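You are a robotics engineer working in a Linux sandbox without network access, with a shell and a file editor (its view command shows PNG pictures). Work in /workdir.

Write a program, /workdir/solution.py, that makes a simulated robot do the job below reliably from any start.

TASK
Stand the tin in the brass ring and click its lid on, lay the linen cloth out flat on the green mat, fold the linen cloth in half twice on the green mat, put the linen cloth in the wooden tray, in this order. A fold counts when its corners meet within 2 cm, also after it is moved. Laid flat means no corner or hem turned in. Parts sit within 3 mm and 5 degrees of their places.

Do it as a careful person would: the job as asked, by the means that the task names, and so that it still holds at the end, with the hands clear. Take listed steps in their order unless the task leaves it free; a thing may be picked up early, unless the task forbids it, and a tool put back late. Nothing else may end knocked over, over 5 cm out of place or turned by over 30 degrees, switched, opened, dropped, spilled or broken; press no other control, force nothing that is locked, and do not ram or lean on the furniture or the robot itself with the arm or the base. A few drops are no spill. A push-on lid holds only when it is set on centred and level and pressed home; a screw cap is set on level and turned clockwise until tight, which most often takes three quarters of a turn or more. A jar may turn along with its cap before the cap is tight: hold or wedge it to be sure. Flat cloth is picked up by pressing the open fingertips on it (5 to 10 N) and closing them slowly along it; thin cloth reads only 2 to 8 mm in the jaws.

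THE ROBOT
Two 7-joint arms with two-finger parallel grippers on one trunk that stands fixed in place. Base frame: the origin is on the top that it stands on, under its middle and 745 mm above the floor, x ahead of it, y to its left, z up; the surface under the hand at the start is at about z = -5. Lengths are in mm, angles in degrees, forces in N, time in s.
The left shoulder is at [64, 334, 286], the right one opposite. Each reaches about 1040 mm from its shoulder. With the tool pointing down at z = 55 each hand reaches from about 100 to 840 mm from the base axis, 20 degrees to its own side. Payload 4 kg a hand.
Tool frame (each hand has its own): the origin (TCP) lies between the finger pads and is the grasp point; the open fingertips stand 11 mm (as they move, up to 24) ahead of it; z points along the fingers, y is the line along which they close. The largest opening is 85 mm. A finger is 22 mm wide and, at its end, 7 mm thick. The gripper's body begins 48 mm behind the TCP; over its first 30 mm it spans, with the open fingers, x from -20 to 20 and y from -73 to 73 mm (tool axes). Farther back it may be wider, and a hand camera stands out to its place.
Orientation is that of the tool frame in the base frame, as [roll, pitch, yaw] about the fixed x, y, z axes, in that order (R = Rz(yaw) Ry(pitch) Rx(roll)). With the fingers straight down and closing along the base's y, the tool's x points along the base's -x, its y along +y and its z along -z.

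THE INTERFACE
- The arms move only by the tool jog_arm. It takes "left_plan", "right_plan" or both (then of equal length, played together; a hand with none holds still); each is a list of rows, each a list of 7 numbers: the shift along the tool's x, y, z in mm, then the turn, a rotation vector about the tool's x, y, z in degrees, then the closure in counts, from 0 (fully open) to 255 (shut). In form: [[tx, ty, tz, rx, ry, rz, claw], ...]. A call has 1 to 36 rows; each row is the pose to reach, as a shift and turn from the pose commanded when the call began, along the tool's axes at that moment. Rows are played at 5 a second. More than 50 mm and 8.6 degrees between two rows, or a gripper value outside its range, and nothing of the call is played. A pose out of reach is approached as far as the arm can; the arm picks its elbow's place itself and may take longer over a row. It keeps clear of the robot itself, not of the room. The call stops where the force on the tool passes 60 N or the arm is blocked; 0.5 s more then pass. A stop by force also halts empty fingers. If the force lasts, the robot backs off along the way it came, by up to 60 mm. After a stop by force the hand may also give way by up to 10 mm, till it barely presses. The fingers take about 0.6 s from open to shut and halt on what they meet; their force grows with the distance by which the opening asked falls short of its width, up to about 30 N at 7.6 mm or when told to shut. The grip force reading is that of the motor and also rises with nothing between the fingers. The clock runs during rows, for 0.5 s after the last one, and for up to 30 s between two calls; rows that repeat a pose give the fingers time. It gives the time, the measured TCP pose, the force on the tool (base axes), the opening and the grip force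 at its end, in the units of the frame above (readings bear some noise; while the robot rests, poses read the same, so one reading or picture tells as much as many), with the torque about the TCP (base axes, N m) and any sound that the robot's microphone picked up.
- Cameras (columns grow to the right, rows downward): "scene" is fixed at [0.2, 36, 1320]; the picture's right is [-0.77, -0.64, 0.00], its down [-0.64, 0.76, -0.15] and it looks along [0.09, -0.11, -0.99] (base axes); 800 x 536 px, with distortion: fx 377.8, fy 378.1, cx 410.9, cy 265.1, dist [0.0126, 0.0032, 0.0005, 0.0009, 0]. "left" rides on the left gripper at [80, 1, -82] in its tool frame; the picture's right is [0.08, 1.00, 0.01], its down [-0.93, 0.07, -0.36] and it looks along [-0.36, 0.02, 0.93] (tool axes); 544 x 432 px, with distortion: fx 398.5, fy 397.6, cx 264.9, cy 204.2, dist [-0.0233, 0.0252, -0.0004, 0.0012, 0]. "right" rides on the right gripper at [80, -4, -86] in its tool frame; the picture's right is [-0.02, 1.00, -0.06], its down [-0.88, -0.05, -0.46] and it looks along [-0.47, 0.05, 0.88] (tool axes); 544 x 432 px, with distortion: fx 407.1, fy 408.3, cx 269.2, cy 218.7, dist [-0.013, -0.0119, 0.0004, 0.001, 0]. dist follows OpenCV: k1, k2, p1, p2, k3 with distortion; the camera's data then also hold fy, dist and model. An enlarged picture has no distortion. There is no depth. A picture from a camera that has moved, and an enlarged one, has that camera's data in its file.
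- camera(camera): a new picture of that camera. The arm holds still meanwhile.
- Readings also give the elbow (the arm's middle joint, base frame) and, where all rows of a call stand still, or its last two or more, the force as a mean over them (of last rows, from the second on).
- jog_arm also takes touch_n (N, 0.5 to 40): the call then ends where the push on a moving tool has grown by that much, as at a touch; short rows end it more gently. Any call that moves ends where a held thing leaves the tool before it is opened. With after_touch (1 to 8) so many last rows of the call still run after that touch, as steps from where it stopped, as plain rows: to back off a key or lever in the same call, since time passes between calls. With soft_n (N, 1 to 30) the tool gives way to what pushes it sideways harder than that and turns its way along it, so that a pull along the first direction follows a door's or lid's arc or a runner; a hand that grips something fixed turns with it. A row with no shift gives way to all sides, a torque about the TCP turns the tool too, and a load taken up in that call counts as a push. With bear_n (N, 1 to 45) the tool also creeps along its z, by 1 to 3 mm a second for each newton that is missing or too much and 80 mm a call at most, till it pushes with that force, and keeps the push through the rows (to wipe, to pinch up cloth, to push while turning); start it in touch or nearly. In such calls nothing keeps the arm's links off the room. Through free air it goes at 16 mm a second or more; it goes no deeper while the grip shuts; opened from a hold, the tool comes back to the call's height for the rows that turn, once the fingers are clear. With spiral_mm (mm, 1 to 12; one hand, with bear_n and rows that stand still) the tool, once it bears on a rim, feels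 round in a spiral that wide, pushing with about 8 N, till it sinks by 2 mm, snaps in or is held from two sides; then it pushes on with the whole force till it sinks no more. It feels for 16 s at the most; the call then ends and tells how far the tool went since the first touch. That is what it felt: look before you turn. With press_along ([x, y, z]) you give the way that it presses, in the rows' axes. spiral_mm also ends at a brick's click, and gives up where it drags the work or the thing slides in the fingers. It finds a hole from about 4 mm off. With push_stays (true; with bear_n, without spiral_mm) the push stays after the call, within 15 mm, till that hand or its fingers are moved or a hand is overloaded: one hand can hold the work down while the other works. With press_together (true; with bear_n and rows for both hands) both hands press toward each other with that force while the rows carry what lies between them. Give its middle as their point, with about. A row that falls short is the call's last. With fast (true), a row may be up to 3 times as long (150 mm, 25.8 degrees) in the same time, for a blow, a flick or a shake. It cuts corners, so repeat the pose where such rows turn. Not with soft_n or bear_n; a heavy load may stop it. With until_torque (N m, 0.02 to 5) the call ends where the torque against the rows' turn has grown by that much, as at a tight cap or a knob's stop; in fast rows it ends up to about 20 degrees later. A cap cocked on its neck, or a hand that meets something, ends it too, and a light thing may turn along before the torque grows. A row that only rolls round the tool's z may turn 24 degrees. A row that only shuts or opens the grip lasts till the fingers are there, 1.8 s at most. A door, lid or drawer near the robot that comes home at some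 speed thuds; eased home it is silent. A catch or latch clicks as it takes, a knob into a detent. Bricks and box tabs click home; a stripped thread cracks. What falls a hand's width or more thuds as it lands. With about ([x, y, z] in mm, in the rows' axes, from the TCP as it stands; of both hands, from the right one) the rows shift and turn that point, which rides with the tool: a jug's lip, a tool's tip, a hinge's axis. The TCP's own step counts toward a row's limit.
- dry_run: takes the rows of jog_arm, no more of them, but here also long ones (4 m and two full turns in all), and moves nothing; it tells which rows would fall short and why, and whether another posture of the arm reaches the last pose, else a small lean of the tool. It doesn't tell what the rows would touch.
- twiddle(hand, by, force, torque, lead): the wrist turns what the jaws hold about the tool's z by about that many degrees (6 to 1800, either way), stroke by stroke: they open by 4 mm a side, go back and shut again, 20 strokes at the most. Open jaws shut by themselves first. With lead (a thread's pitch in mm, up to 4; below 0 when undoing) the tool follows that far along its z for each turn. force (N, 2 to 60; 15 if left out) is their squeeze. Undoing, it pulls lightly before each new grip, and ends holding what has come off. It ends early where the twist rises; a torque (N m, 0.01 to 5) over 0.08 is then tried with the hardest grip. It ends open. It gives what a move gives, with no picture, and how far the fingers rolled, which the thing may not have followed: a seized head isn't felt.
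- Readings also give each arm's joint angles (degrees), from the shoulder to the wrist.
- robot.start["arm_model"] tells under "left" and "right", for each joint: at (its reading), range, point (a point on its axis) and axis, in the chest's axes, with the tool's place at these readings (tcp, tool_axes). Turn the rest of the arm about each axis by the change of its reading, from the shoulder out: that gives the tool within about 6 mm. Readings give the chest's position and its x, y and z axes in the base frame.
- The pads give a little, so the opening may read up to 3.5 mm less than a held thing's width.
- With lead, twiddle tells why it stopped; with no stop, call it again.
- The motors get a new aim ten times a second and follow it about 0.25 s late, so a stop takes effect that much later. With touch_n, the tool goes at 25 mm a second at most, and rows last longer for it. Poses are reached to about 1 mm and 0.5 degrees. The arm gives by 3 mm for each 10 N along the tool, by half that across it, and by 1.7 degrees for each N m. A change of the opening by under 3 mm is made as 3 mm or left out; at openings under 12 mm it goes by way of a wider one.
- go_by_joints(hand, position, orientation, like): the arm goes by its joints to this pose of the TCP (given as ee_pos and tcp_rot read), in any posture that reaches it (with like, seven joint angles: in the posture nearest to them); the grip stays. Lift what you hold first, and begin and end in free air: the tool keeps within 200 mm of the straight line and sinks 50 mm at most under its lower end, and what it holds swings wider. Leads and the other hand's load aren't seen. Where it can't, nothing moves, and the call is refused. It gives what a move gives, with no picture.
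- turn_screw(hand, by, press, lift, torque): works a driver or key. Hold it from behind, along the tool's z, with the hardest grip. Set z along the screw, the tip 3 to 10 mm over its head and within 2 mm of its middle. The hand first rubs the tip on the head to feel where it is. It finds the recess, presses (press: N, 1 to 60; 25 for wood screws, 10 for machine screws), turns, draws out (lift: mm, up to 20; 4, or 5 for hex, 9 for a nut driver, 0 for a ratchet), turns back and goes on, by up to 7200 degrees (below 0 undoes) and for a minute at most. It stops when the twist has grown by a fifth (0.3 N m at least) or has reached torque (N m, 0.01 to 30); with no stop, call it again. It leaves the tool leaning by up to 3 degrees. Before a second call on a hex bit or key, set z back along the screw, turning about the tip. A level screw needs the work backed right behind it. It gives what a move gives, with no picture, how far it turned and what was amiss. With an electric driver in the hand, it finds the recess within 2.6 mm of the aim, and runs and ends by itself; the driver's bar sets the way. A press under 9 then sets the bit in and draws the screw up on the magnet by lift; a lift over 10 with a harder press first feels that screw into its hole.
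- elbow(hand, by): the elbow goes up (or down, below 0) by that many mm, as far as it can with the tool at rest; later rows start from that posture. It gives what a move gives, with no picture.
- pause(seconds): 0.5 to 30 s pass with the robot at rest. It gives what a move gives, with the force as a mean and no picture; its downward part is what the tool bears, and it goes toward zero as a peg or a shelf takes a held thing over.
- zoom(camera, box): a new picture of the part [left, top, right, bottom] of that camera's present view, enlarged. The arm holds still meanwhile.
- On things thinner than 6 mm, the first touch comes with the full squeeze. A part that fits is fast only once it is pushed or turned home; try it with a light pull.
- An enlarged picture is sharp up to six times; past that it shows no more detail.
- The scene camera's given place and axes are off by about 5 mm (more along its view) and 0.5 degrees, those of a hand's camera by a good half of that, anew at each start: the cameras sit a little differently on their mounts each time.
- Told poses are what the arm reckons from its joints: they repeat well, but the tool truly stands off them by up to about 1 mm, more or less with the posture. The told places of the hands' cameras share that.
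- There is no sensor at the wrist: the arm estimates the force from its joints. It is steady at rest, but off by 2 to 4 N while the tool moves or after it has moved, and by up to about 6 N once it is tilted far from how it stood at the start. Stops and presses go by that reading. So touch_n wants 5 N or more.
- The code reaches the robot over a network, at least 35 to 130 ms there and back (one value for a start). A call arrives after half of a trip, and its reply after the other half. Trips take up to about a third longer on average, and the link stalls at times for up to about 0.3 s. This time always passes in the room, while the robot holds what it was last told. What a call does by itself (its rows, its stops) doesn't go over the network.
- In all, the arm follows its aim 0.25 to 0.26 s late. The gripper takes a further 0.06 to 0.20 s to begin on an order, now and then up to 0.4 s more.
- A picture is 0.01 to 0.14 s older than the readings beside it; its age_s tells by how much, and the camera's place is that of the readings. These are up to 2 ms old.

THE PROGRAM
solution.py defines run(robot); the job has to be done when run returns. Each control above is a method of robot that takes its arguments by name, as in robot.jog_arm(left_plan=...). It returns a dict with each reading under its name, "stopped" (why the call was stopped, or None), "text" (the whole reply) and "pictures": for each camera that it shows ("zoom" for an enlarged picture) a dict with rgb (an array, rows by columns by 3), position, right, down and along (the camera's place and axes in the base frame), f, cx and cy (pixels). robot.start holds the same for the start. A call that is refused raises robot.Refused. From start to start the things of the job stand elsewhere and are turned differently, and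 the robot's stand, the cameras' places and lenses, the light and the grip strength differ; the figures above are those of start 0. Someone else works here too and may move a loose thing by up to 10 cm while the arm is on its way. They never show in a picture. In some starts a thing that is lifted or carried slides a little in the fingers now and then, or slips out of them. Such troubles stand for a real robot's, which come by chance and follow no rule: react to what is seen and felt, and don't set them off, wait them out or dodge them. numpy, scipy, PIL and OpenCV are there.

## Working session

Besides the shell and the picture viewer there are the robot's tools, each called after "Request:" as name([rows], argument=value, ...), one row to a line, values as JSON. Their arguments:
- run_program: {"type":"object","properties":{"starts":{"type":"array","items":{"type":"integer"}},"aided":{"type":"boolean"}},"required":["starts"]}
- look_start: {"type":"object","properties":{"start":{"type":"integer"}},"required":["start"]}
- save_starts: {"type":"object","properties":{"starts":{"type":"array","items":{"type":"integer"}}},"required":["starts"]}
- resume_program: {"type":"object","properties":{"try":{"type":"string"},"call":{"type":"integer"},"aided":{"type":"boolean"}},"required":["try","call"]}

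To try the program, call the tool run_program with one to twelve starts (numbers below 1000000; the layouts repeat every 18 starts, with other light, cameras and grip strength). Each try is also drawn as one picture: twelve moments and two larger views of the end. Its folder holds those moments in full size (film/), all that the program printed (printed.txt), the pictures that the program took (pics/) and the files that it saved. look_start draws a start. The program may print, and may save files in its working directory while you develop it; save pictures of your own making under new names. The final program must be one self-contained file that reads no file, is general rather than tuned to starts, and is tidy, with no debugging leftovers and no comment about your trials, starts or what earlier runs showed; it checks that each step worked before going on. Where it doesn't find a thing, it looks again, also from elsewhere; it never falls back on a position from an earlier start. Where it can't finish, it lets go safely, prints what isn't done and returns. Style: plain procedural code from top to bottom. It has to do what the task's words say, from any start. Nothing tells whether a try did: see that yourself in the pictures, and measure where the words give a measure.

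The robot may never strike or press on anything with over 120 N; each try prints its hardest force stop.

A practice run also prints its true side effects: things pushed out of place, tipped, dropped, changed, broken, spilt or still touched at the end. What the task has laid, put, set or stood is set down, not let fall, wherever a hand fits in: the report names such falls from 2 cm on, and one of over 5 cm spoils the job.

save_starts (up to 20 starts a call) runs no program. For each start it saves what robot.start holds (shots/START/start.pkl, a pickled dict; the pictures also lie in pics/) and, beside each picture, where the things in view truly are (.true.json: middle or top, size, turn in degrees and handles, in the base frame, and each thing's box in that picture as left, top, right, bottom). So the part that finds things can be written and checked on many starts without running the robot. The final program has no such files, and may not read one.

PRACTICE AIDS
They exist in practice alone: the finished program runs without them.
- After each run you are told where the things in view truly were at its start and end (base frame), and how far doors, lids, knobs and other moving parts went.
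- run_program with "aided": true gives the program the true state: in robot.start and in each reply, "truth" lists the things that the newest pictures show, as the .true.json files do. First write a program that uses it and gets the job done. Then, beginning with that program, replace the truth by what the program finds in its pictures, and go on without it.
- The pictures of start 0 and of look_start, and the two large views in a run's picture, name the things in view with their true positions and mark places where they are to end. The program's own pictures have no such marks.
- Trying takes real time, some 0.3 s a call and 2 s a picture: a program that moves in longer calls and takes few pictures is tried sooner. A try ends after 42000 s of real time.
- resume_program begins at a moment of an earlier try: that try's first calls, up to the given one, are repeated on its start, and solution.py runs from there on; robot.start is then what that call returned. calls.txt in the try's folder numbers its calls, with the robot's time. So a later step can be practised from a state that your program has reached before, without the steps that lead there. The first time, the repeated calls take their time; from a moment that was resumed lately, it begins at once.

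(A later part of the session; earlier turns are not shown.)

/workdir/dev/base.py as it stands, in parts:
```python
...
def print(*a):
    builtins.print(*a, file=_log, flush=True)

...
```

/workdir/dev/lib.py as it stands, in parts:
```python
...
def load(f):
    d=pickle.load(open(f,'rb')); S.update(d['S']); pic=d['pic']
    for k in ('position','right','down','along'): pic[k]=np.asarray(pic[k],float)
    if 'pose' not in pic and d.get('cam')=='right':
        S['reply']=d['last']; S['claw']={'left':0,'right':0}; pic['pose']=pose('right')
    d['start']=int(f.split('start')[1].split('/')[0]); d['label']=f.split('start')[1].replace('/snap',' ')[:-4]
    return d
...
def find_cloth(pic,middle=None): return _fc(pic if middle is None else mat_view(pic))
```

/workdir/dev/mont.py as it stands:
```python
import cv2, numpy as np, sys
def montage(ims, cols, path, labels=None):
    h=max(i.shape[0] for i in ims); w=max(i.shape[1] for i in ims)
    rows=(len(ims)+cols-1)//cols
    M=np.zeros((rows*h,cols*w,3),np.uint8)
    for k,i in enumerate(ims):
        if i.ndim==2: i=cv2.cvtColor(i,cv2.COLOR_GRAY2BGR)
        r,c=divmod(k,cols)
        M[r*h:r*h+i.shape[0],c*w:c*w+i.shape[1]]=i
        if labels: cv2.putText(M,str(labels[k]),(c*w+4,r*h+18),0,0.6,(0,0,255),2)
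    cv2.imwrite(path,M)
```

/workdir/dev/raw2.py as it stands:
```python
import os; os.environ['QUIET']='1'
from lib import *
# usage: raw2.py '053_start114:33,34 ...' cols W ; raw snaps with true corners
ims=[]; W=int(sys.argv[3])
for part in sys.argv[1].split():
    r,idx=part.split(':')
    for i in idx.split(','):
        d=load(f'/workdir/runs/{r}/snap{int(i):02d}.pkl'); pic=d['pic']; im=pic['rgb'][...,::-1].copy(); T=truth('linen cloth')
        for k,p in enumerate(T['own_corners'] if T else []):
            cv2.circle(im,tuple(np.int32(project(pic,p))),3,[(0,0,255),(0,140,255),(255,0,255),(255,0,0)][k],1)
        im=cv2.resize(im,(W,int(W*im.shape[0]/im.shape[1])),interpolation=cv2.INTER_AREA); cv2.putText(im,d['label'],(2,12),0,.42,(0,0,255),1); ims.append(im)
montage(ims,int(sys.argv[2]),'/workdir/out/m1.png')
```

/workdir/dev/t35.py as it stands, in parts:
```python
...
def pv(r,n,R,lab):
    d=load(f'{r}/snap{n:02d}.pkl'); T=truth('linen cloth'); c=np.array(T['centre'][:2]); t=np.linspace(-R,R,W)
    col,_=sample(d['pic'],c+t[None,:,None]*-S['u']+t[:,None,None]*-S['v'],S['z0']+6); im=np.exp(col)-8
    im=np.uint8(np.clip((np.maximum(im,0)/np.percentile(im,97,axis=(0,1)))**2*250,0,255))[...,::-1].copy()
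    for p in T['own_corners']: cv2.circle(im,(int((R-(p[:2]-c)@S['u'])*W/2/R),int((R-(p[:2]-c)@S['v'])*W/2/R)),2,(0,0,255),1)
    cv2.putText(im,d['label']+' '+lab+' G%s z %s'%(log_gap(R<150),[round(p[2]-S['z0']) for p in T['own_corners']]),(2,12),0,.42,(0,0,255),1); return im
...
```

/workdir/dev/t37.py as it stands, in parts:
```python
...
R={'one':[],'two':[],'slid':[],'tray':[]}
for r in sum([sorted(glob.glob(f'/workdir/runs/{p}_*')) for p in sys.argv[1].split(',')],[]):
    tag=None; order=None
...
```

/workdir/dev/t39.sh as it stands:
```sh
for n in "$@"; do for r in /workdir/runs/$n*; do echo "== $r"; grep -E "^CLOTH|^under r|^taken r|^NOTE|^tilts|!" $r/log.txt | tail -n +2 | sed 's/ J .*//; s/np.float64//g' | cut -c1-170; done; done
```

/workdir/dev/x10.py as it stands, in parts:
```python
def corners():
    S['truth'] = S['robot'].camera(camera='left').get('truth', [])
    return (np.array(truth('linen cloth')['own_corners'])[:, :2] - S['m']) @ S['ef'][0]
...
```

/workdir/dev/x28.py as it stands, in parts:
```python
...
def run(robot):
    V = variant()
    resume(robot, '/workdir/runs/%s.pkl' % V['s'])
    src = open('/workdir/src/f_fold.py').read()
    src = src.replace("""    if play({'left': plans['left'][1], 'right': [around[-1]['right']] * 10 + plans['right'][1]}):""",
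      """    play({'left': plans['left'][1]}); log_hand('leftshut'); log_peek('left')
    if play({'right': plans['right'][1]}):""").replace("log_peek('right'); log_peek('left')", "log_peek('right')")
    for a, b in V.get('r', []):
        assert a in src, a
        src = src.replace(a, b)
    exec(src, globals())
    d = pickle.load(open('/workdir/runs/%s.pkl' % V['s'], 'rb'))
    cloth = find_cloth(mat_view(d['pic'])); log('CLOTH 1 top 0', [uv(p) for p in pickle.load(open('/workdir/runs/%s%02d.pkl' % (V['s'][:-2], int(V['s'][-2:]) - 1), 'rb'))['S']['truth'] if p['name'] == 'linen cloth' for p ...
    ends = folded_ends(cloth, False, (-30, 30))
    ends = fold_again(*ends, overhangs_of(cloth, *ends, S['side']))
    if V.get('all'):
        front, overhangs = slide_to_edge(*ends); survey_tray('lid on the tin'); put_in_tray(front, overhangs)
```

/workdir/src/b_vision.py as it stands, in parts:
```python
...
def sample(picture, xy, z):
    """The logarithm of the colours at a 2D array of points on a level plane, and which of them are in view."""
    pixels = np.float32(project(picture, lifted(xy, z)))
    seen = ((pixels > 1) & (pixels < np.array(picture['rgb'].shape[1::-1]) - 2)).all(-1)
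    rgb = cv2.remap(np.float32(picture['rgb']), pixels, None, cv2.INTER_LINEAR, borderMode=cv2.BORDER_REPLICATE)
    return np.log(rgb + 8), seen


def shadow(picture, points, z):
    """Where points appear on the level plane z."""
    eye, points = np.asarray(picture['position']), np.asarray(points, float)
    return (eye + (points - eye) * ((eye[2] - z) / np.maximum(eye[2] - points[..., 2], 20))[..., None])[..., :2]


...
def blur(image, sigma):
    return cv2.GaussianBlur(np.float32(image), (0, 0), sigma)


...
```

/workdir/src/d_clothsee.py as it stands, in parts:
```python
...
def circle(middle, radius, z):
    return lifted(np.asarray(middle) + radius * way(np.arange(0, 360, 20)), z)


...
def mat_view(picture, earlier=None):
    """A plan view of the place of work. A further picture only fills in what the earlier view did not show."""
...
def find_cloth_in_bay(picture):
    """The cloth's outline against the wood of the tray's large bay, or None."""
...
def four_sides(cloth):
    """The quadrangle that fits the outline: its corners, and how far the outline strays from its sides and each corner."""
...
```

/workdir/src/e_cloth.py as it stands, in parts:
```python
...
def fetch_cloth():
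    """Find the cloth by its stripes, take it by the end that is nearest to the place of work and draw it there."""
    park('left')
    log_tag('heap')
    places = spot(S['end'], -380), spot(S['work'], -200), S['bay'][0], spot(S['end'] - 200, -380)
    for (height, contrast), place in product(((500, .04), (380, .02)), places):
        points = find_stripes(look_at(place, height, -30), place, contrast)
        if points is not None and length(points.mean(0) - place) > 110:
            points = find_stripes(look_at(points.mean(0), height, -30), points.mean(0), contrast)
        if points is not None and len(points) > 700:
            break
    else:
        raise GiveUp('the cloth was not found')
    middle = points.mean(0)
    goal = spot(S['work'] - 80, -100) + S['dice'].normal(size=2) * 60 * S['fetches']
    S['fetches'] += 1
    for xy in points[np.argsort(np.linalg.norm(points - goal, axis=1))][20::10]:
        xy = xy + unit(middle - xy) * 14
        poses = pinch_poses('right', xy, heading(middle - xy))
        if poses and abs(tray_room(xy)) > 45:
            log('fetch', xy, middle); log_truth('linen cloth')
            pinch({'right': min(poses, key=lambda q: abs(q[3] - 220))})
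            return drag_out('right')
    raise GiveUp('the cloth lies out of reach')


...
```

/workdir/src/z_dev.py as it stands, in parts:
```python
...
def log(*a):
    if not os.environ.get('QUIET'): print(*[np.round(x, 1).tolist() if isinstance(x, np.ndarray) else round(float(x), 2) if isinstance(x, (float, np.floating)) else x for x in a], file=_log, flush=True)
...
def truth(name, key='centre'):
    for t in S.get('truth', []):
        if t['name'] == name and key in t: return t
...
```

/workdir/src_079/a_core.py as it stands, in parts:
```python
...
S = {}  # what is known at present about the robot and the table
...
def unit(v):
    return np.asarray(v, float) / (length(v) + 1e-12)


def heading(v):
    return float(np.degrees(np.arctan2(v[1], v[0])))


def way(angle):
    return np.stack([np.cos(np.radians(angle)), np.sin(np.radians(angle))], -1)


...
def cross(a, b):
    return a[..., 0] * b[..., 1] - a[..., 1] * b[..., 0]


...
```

```bash
cd /workdir; sh dev/t39.sh 086; grep -E "snap|no view|CRASH" runs/086*/log.txt; cd dev; python3 raw2.py "086_start185:$(grep -E 'snap .* (two|tray)' ../runs/086*/log.txt | awk '{print $2}' | paste -sd,)" 3 540
```

```text
== /workdir/runs/086_start185
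CLOTH 0.48 top 18 [[63, 31, 3], [65, -299, 17], [59, -302, 2], [45, 32, 1]]
NOTE excess [-7.0, 3.0] wavy 4 blunt 3 gap 18
tilts {'left': 66, 'right': 26} {'left': (14.0), 'right': (0.0)}
under r t 543.7 rt 12 call 5 [530.2, -106.2, 7.6, 129.9, -20.1, -16.8, 146.9] F [-0.3, 1.6, -1.7] w 36.5 0.0
CLOTH 0.48 top 18 [[60, 30, 13], [66, -298, 18], [59, -302, 2], [41, 32, 10]]
CLOTH 0.48 top 17 [[60, 33, 8], [67, -297, 17], [60, -302, 2], [40, 33, 9]]
taken r t 550.0 rt 31 call 9 [517.8, -117.0, 20.4, 130.1, -19.8, -16.5, 255.0] F [0.4, 2.2, -1.7] w 4.2 4.7
CLOTH 0.47 top 27 [[60, 33, 8], [64, -294, 16], [58, -297, 2], [40, 33, 9]]
CLOTH 0.24 top 35 [[59, -279, 31], [67, -293, 2], [60, -295, 0], [40, -279, 32]]
CLOTH 0.25 top 25 [[61, -301, 0], [66, -290, 2], [58, -293, 1], [44, -298, 8]]
NOTE excess [6.0, -1.0, -2.0, 8.0] wavy 3 blunt 6 gap 24
CLOTH 0.25 top 22 [[99, 30, -2], [88, 35, 0], [92, 28, -1], [96, 15, 6]]
NOTE excess [-2.0, 6.0] wavy 3 blunt 5 gap 22
tilts {'left': 66, 'right': 26} {'right': (0.0), 'left': (29.0)}
under r t 651.5 rt 140 call 42 [511.5, -81.8, 8.9, 129.7, -20.4, -16.7, 146.9] F [-0.4, -0.9, -0.5] w 37.6 0.0
CLOTH 0.25 top 23 [[100, 30, 8], [89, 34, 10], [92, 28, 7], [96, 15, 10]]
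CLOTH 0.25 top 23 [[99, 31, 9], [87, 34, 11], [91, 27, 7], [95, 17, 4]]
taken r t 657.9 rt 163 call 46 [500.3, -91.1, 23.1, 130.1, -19.8, -16.5, 255.0] F [0.3, 0.6, -0.6] w 6.8 13.5
CLOTH 0.25 top 30 [[99, 31, 9], [87, 34, 11], [91, 27, 7], [95, 17, 4]]
CLOTH 0.07 top 203 [[10, -49, 198], [-1, -47, 203], [2, -49, 196], [5, -54, 186]]
CLOTH 0.22 top 46 [[-282, -80, 33], [-294, -78, 38], [-290, -80, 31], [-287, -85, 21]]
CLOTH 0.25 top 27 [[-282, -64, 6], [-292, -55, 6], [-291, -62, 6], [-287, -78, 12]]
NOTE excess [-6.0, 1.0, 3.0, 4.0] wavy 5 blunt 6 gap 24
VARIANT {'s': '079_start185/snap31', 'all': 1, 'r': [('(-9.5, 7.5), (-18, 10)', '(-30,30),(-30,30)')]}
  snap 1 cloth call 19 t 576.6
  snap 2 twoabove call 21 t 579.4
  snap 3 twoinside call 23 t 583.5
  snap 4 twooutside call 25 t 591.9
  snap 5 cloth call 35 t 625.2
  snap 6 cloth call 37 t 629.8
  snap 7 bay call 60 t 690.5
  snap 8 trayabove call 62 t 692.8
  snap 9 trayinside call 64 t 695.9
  snap 10 trayoutside call 67 t 702.5
```

View /workdir/out/m1.png

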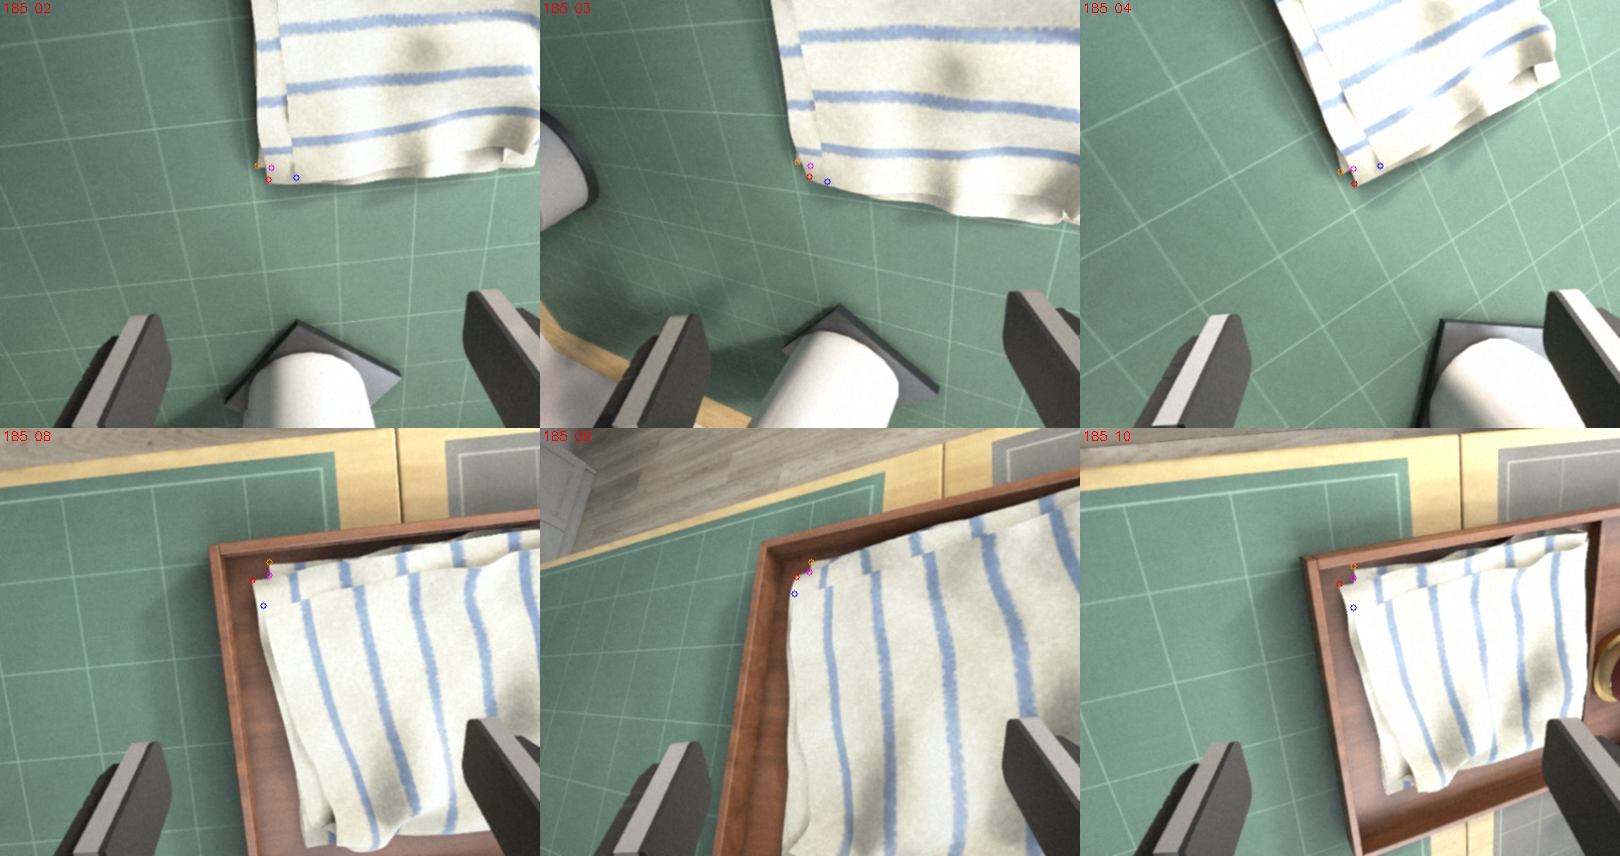

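```bash
cd /workdir/dev && cat > ds.py <<'E'
# dataset of folded-cloth pictures: (run, attempt, stage, snap, layer order)
import os; os.environ['QUIET']='1'
from lib import *
import re
def entries(pats):
    out=[]
    for r in sum([sorted(glob.glob(f'/workdir/runs/{p}_*')) for p in pats.split(',')],[]):
        tag=None; order=None; k=0
        for l in open(r+'/log.txt'):
            if l.startswith('FOLD1'): order=[int(np.argmax(P[:,:2]@d)) for d in ([-1,1],[-1,-1],[1,-1],[1,1])]; tag='one'; k+=1
            elif l.startswith('FOLD2'): tag='two'
            elif l.startswith('pushed') and int(r.split('/')[-1][:3])>=78: tag='slid'
            elif l.startswith('TRAY') and int(r.split('/')[-1][:3])>=63: tag='tray'
            elif l.startswith('CLOTH'): P=np.array(eval(l[l.index('[['):]),float)
            elif l.startswith('  snap') and order:
                w=l.split(); t=w[2] if w[2].startswith(('two','tray')) else tag
                if t: out.append((r,k,t,int(w[1]),order))
                tag=None
    return out
def get(e):
    r,k,tag,n,order=e; d=load(f'{r}/snap{n:02d}.pkl'); T=truth('linen cloth')
    cloth=find_cloth_in_bay(d['pic']) if tag.startswith('tray') else find_cloth(mat_view(d['pic']))
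    return d,cloth,np.array(T['own_corners'])[order] if T else None
E
cat > t41.py <<'E'
from ds import *
D=[]
for e in entries('053,055,063,078,079,086'):
    d,cloth,P=get(e)
    if cloth is None or P is None: continue
    keep={k:cloth[k] for k in ('edge','hidden','picture','z')}
    D.append(dict(e=e,label=d['label'],cloth=keep,P=P,S={k:S[k] for k in ('u','v','z0','side','front','work')}))
pickle.dump(D,open('/tmp/ds.pkl','wb')); print(len(D))
import collections; print(collections.Counter(x['e'][2] for x in D))
E
python3 t41.py
```

```text
193
Counter({'one': 77, 'two': 61, 'tray': 29, 'slid': 20, 'twoabove': 1, 'twoinside': 1, 'twooutside': 1, 'trayabove': 1, 'trayinside': 1, 'trayoutside': 1})
```

```bash
cd /workdir/dev && cat > t42.py <<'E'
import os; os.environ['QUIET']='1'
from lib import *
D=pickle.load(open('/tmp/ds.pkl','rb'))
def strip(cloth, corner, other, inner):
    along=unit(other-corner); inward=way(heading(along)+90)*np.sign(cross(along,inner-corner))
    s,d=np.arange(0,120,.5)[:,None,None],np.arange(-8,60,.5)
    pts=corner+s*along+d[:,None]*inward
    colour,seen=sample(cloth['picture'],pts,cloth['z'])
    def sharp(im): return np.abs(ndimage.gaussian_filter(im,(5,2),order=(0,1))-ndimage.gaussian_filter(im,(5,6),order=(0,1)))
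    R=np.maximum(sharp(colour[...,2])-K*ndimage.maximum_filter1d(sharp(colour[...,2]-colour[...,0]),5,axis=1),0)
    rim=(cloth['edge']-corner)@np.array([along,inward]).T; rim=rim[(rim[:,1]<25)&(rim[:,0]>6)]; rim=rim[np.argsort(rim[:,0])]
    R*=d>np.interp(s[:,0,0],*rim.T)[:,None]+7
    return colour,R,along,inward
K=float(sys.argv[2]); ims=[]
for x in D:
    if x['e'][2] not in sys.argv[1].split(',') or x['e'][0].split('/')[-1]<'078': continue
    S.update(x['S']); cloth=x['cloth']; c=four_sides(cloth)[0]
    k=np.argmax(c@(S['u']+(-1 if x['e'][2].startswith(('two','one')) else 1)*S['v']))
    for step in (1,3):
        colour,R,al,inw=strip(cloth,c[k],c[(k+step)%4],c.mean(0))
        im=np.exp(colour)-8; im=np.uint8(np.clip((np.maximum(im,0)/np.percentile(im,97,axis=(0,1)))**3*250,0,255))[...,::-1].copy()
        r=cv2.cvtColor(np.uint8(np.clip(R*255/.006,0,255)),cv2.COLOR_GRAY2BGR)
        for j,p in enumerate(shadow(cloth['picture'],x['P'],cloth['z'])):
            cv2.circle(im,(int(((p-c[k])@inw+8)*2),int((p-c[k])@al*2)+0),2,(0,0,255) if j==3 else (255,0,0),-1)
        cv2.putText(r,x['label'],(2,232),0,.4,(0,0,255),1)
        ims.append(np.hstack([im,r]))
montage(ims[:42],6,'/workdir/out/m1.png')
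E
python3 t42.py tray .4
```

```text
(no output)
```

View /workdir/out/m1.png

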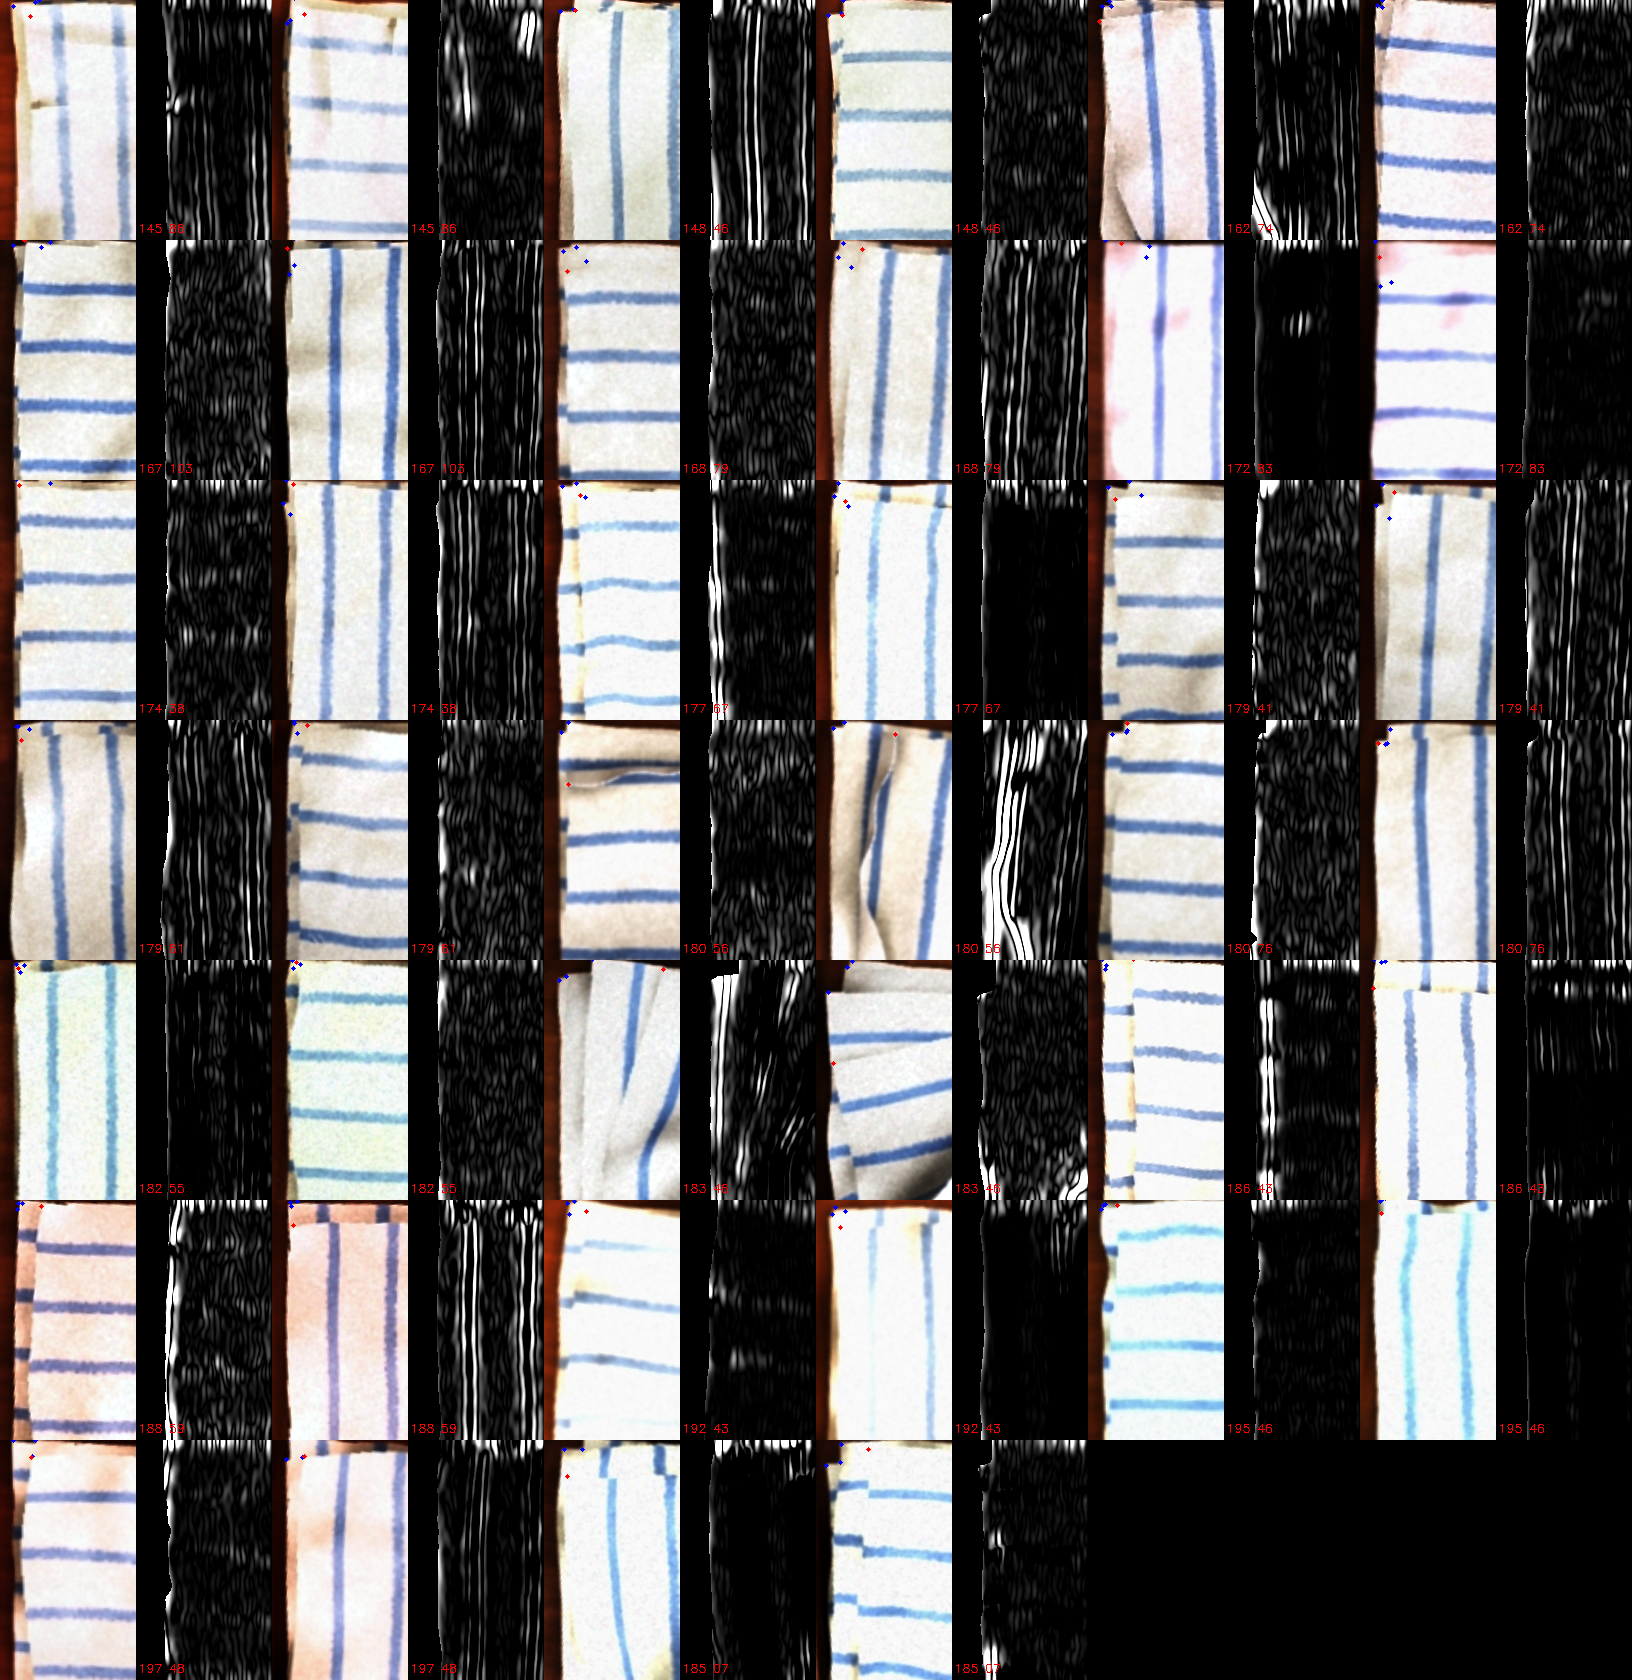

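```bash
cd /workdir/dev && cat > t43.py <<'E'
import os; os.environ['QUIET']='1'
from lib import *
from scipy.signal import find_peaks
D=pickle.load(open('/tmp/ds.pkl','rb'))
def top_corner(cloth, corners):
    sides=np.array([unit(corners[k]-corners[0]) for k in (1,3)]); t=np.arange(0,125.)
    colour,_=sample(cloth['picture'],corners[0]+np.stack(np.meshgrid(t,t,indexing='ij'),-1)@sides,cloth['z'])
    blue=blur(colour[...,2]-colour[...,0]*1.5,1)
    if np.abs(np.diff(blue[20:,20:],axis=1)).sum()>np.abs(np.diff(blue[20:,20:],axis=0)).sum(): blue,sides=blue.T,sides[::-1]
    T=ndimage.white_tophat(blue,(13,1))
    prof=T[:,46:54].mean(1)
    rows=find_peaks(prof,height=.3*np.percentile(prof[12:],96),distance=10)[0]; rows=rows[rows>9][:3]
    ends=[]
    for i in rows:
        track=[]; level=[]
        for j in range(70,-1,-1):
            lo=max(int(round(i))-4,0); w=T[lo:lo+9,j]; level.append(w.max()); w=np.maximum(w-.4*w.max(),1e-9); i=lo+w@np.arange(len(w))/w.sum(); track.append(i)
            if j<50 and (abs(track[-1]-track[-5]-(track[-5]-track[-17])/3)>1.5 or level[-1]<.45*np.median(level[-16:-4])): break
        ends.append((np.mean(track[-9:-4]),j+1))
    return T,np.array(ends),sides
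ims=[]
for x in D:
    if x['e'][2] not in sys.argv[1].split(',') or x['e'][0].split('/')[-1]<sys.argv[2]: continue
    S.update(x['S']); cloth=x['cloth']; c=four_sides(cloth)[0]
    c=np.roll(c,-np.argmax(c@(S['u']+(-1 if x['e'][2].startswith(('two','one')) else 1)*S['v'])),0)
    T,ends,sides=top_corner(cloth,c)
    im=cv2.resize(cv2.cvtColor(np.uint8(np.clip(T/np.percentile(T,98)*230,0,255)),cv2.COLOR_GRAY2BGR),None,fx=1.6,fy=1.6)
    Q=(shadow(cloth['picture'],x['P'],cloth['z'])-c[0])@np.linalg.inv(sides)
    for j,p in enumerate(Q): cv2.circle(im,(int(p[1]*1.6),int(p[0]*1.6)),2,(0,0,255) if j==3 else (255,140,0),-1)
    for p in ends: cv2.circle(im,(int(p[1]*1.6),int(p[0]*1.6)),3,(0,255,0),1)
    G=np.linalg.norm(x['P'][:,None]-x['P'],axis=-1).max()
    cv2.putText(im,x['label']+' G%d'%G,(60,195),0,.4,(0,255,255),1); ims.append(im)
    print(x['label'].ljust(8),'G%3d'%G,'L4',Q[3].round(),'ends',ends.round().astype(int).tolist(),'first %.0f'%(ends[0,0]-Q[3,0]) if len(ends) else '')
montage(ims[:64],8,'/workdir/out/m1.png')
E
python3 t43.py tray,two 078
```

```text
145 69   G 38 L4 [11. 12.] ends [[26, 9], [53, 6], [83, 6]] first 15
145 83   G 17 L4 [ 2. 13.] ends [[15, 1], [46, 1], [77, 6]] first 13
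145 86   G 13 L4 [7. 8.] ends [[21, 8], [51, 8], [82, 3]] first 14
148 43   G 11 L4 [12.  4.] ends [[33, 4], [61, 4], [91, 5]] first 22
148 46   G 11 L4 [8. 5.] ends [[29, 6], [57, 5], [88, 3]] first 21
162 71   G 10 L4 [-2.  9.] ends [[21, 3], [50, 1], [80, 1]] first 23
162 74   G 11 L4 [-2. 11.] ends [[21, 1], [50, 1], [79, 1]] first 23
167 36   G 20 L4 [2. 6.] ends [[19, 5], [47, 1], [77, 4]] first 17
167 43   G 19 L4 [10. -0.] ends [[25, 1], [55, 1], [85, 2]] first 15
167 100  G 19 L4 [4. 4.] ends [[27, 5], [52, 4], [80, 1]] first 22
167 103  G 18 L4 [-0.  4.] ends [[24, 4], [53, 3], [82, 2]] first 24
168 76   G 19 L4 [18.  3.] ends [[33, 2], [62, 3], [93, 5]] first 15
168 79   G 13 L4 [15.  4.] ends [[29, 3], [58, 4], [88, 4]] first 14
170 53   G 30 L4 [9. 1.] ends [[25, 1], [53, 1], [82, 1]] first 15
170 94   G 21 L4 [1. 5.] ends [[25, 1], [53, 2], [82, 4]] first 24
170 135  G 23 L4 [4. 5.] ends [[23, 3], [52, 6], [82, 8]] first 19
172 49   G 26 L4 [-2.  0.] ends [[18, 1], [43, 4], [69, 1]] first 19
172 80   G 22 L4 [6. 4.] ends [[26, 3], [55, 2], [85, 5]] first 20
172 83   G 22 L4 [9. 2.] ends [[29, 1], [57, 1], [86, 1]] first 20
174 35   G 17 L4 [4. 1.] ends [[20, 1], [50, 1], [78, 1]] first 17
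174 38   G 16 L4 [3. 2.] ends [[20, 3], [49, 4], [78, 3]] first 17
175 152  G 28 L4 [ 2. 20.] ends [[16, 16], [43, 1], [74, 9]] first 14
177 64   G 16 L4 [ 6. 13.] ends [[20, 12], [52, 1], [77, 16]] first 14
177 67   G 13 L4 [ 7. 10.] ends [[22, 11], [54, 1], [80, 13]] first 15
179 38   G 20 L4 [13.  2.] ends [[34, 4], [57, 50], [119, 42]] first 21
179 41   G 16 L4 [9. 6.] ends [[30, 5], [59, 7], [89, 7]] first 21
179 58   G 10 L4 [ 2. 13.] ends [[16, 1], [47, 5], [77, 4]] first 15
179 61   G  7 L4 [ 3. 10.] ends [[19, 7], [48, 5], [77, 6]] first 16
180 53   G 41 L4 [35. 10.] ends [[19, 1], [54, 4], [83, 4]] first -16
180 56   G249 L4 [32.  4.] ends [[26, 27], [59, 4], [88, 4]] first -6
180 73   G  7 L4 [ 3. 10.] ends [[25, 8], [54, 7], [84, 6]] first 22
180 76   G  9 L4 [ 1. 12.] ends [[23, 9], [52, 5], [82, 3]] first 22
182 52   G 23 L4 [1. 6.] ends [[18, 1], [46, 1], [76, 1]] first 17
182 55   G 22 L4 [1. 4.] ends [[18, 6], [47, 1], [76, 1]] first 17
183 43   G 17 L4 [10.  5.] ends [[34, 1], [64, 3], [94, 4]] first 24
183 46   G 53 L4 [52.  1.] ends [[39, 1], [72, 5], [99, 11]] first -13
185 32   G 22 L4 [ 7. 23.] ends [[28, 18], [59, 17], [89, 16]] first 22
185 52   G 17 L4 [13. 10.] ends [[33, 11], [60, 10], [88, 12]] first 20
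185 81   G 21 L4 [3. 7.] ends [[14, 31], [45, 39], [73, 1]] first 11
186 40   G 24 L4 [ 1. 17.] ends [[18, 17], [46, 18], [75, 19]] first 17
186 43   G 19 L4 [-1. 15.] ends [[16, 15], [45, 16], [74, 16]] first 17
187 51   G 13 L4 [14.  7.] ends [[36, 6], [65, 4], [95, 4]] first 21
187 82   G 28 L4 [10. 11.] ends [[25, 7], [54, 6], [84, 2]] first 15
188 55   G 17 L4 [5. 9.] ends [[27, 8], [56, 9], [84, 10]] first 21
188 59   G 16 L4 [ 3. 13.] ends [[23, 11], [52, 9], [82, 8]] first 20
192 40   G 15 L4 [ 3. 13.] ends [[20, 12], [49, 1], [79, 1]] first 17
192 43   G 10 L4 [ 4. 13.] ends [[48, 7], [78, 4]] first 43
193 49   G 13 L4 [ 3. 12.] ends [[27, 3], [55, 1], [86, 4]] first 24
193 62   G 24 L4 [ 1. 23.] ends [[24, 5], [51, 8], [77, 12]] first 23
195 43   G 12 L4 [ 7. -1.] ends [[23, 1], [49, 4], [76, 1]] first 16
195 46   G 10 L4 [3. 7.] ends [[18, 8], [45, 7], [73, 4]] first 15
197 30   G 13 L4 [9. 6.] ends [[25, 5], [52, 1], [81, 1]] first 15
197 45   G 14 L4 [9. 7.] ends [[29, 6], [58, 5], [87, 9]] first 20
197 48   G 13 L4 [8. 8.] ends [[28, 6], [56, 2], [86, 5]] first 19
185 01   G 24 L4 [ 6. 22.] ends [[28, 19], [58, 18], [88, 16]] first 22
185 07   G 24 L4 [ 4. 18.] ends [[26, 19], [55, 16], [85, 14]] first 22
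```

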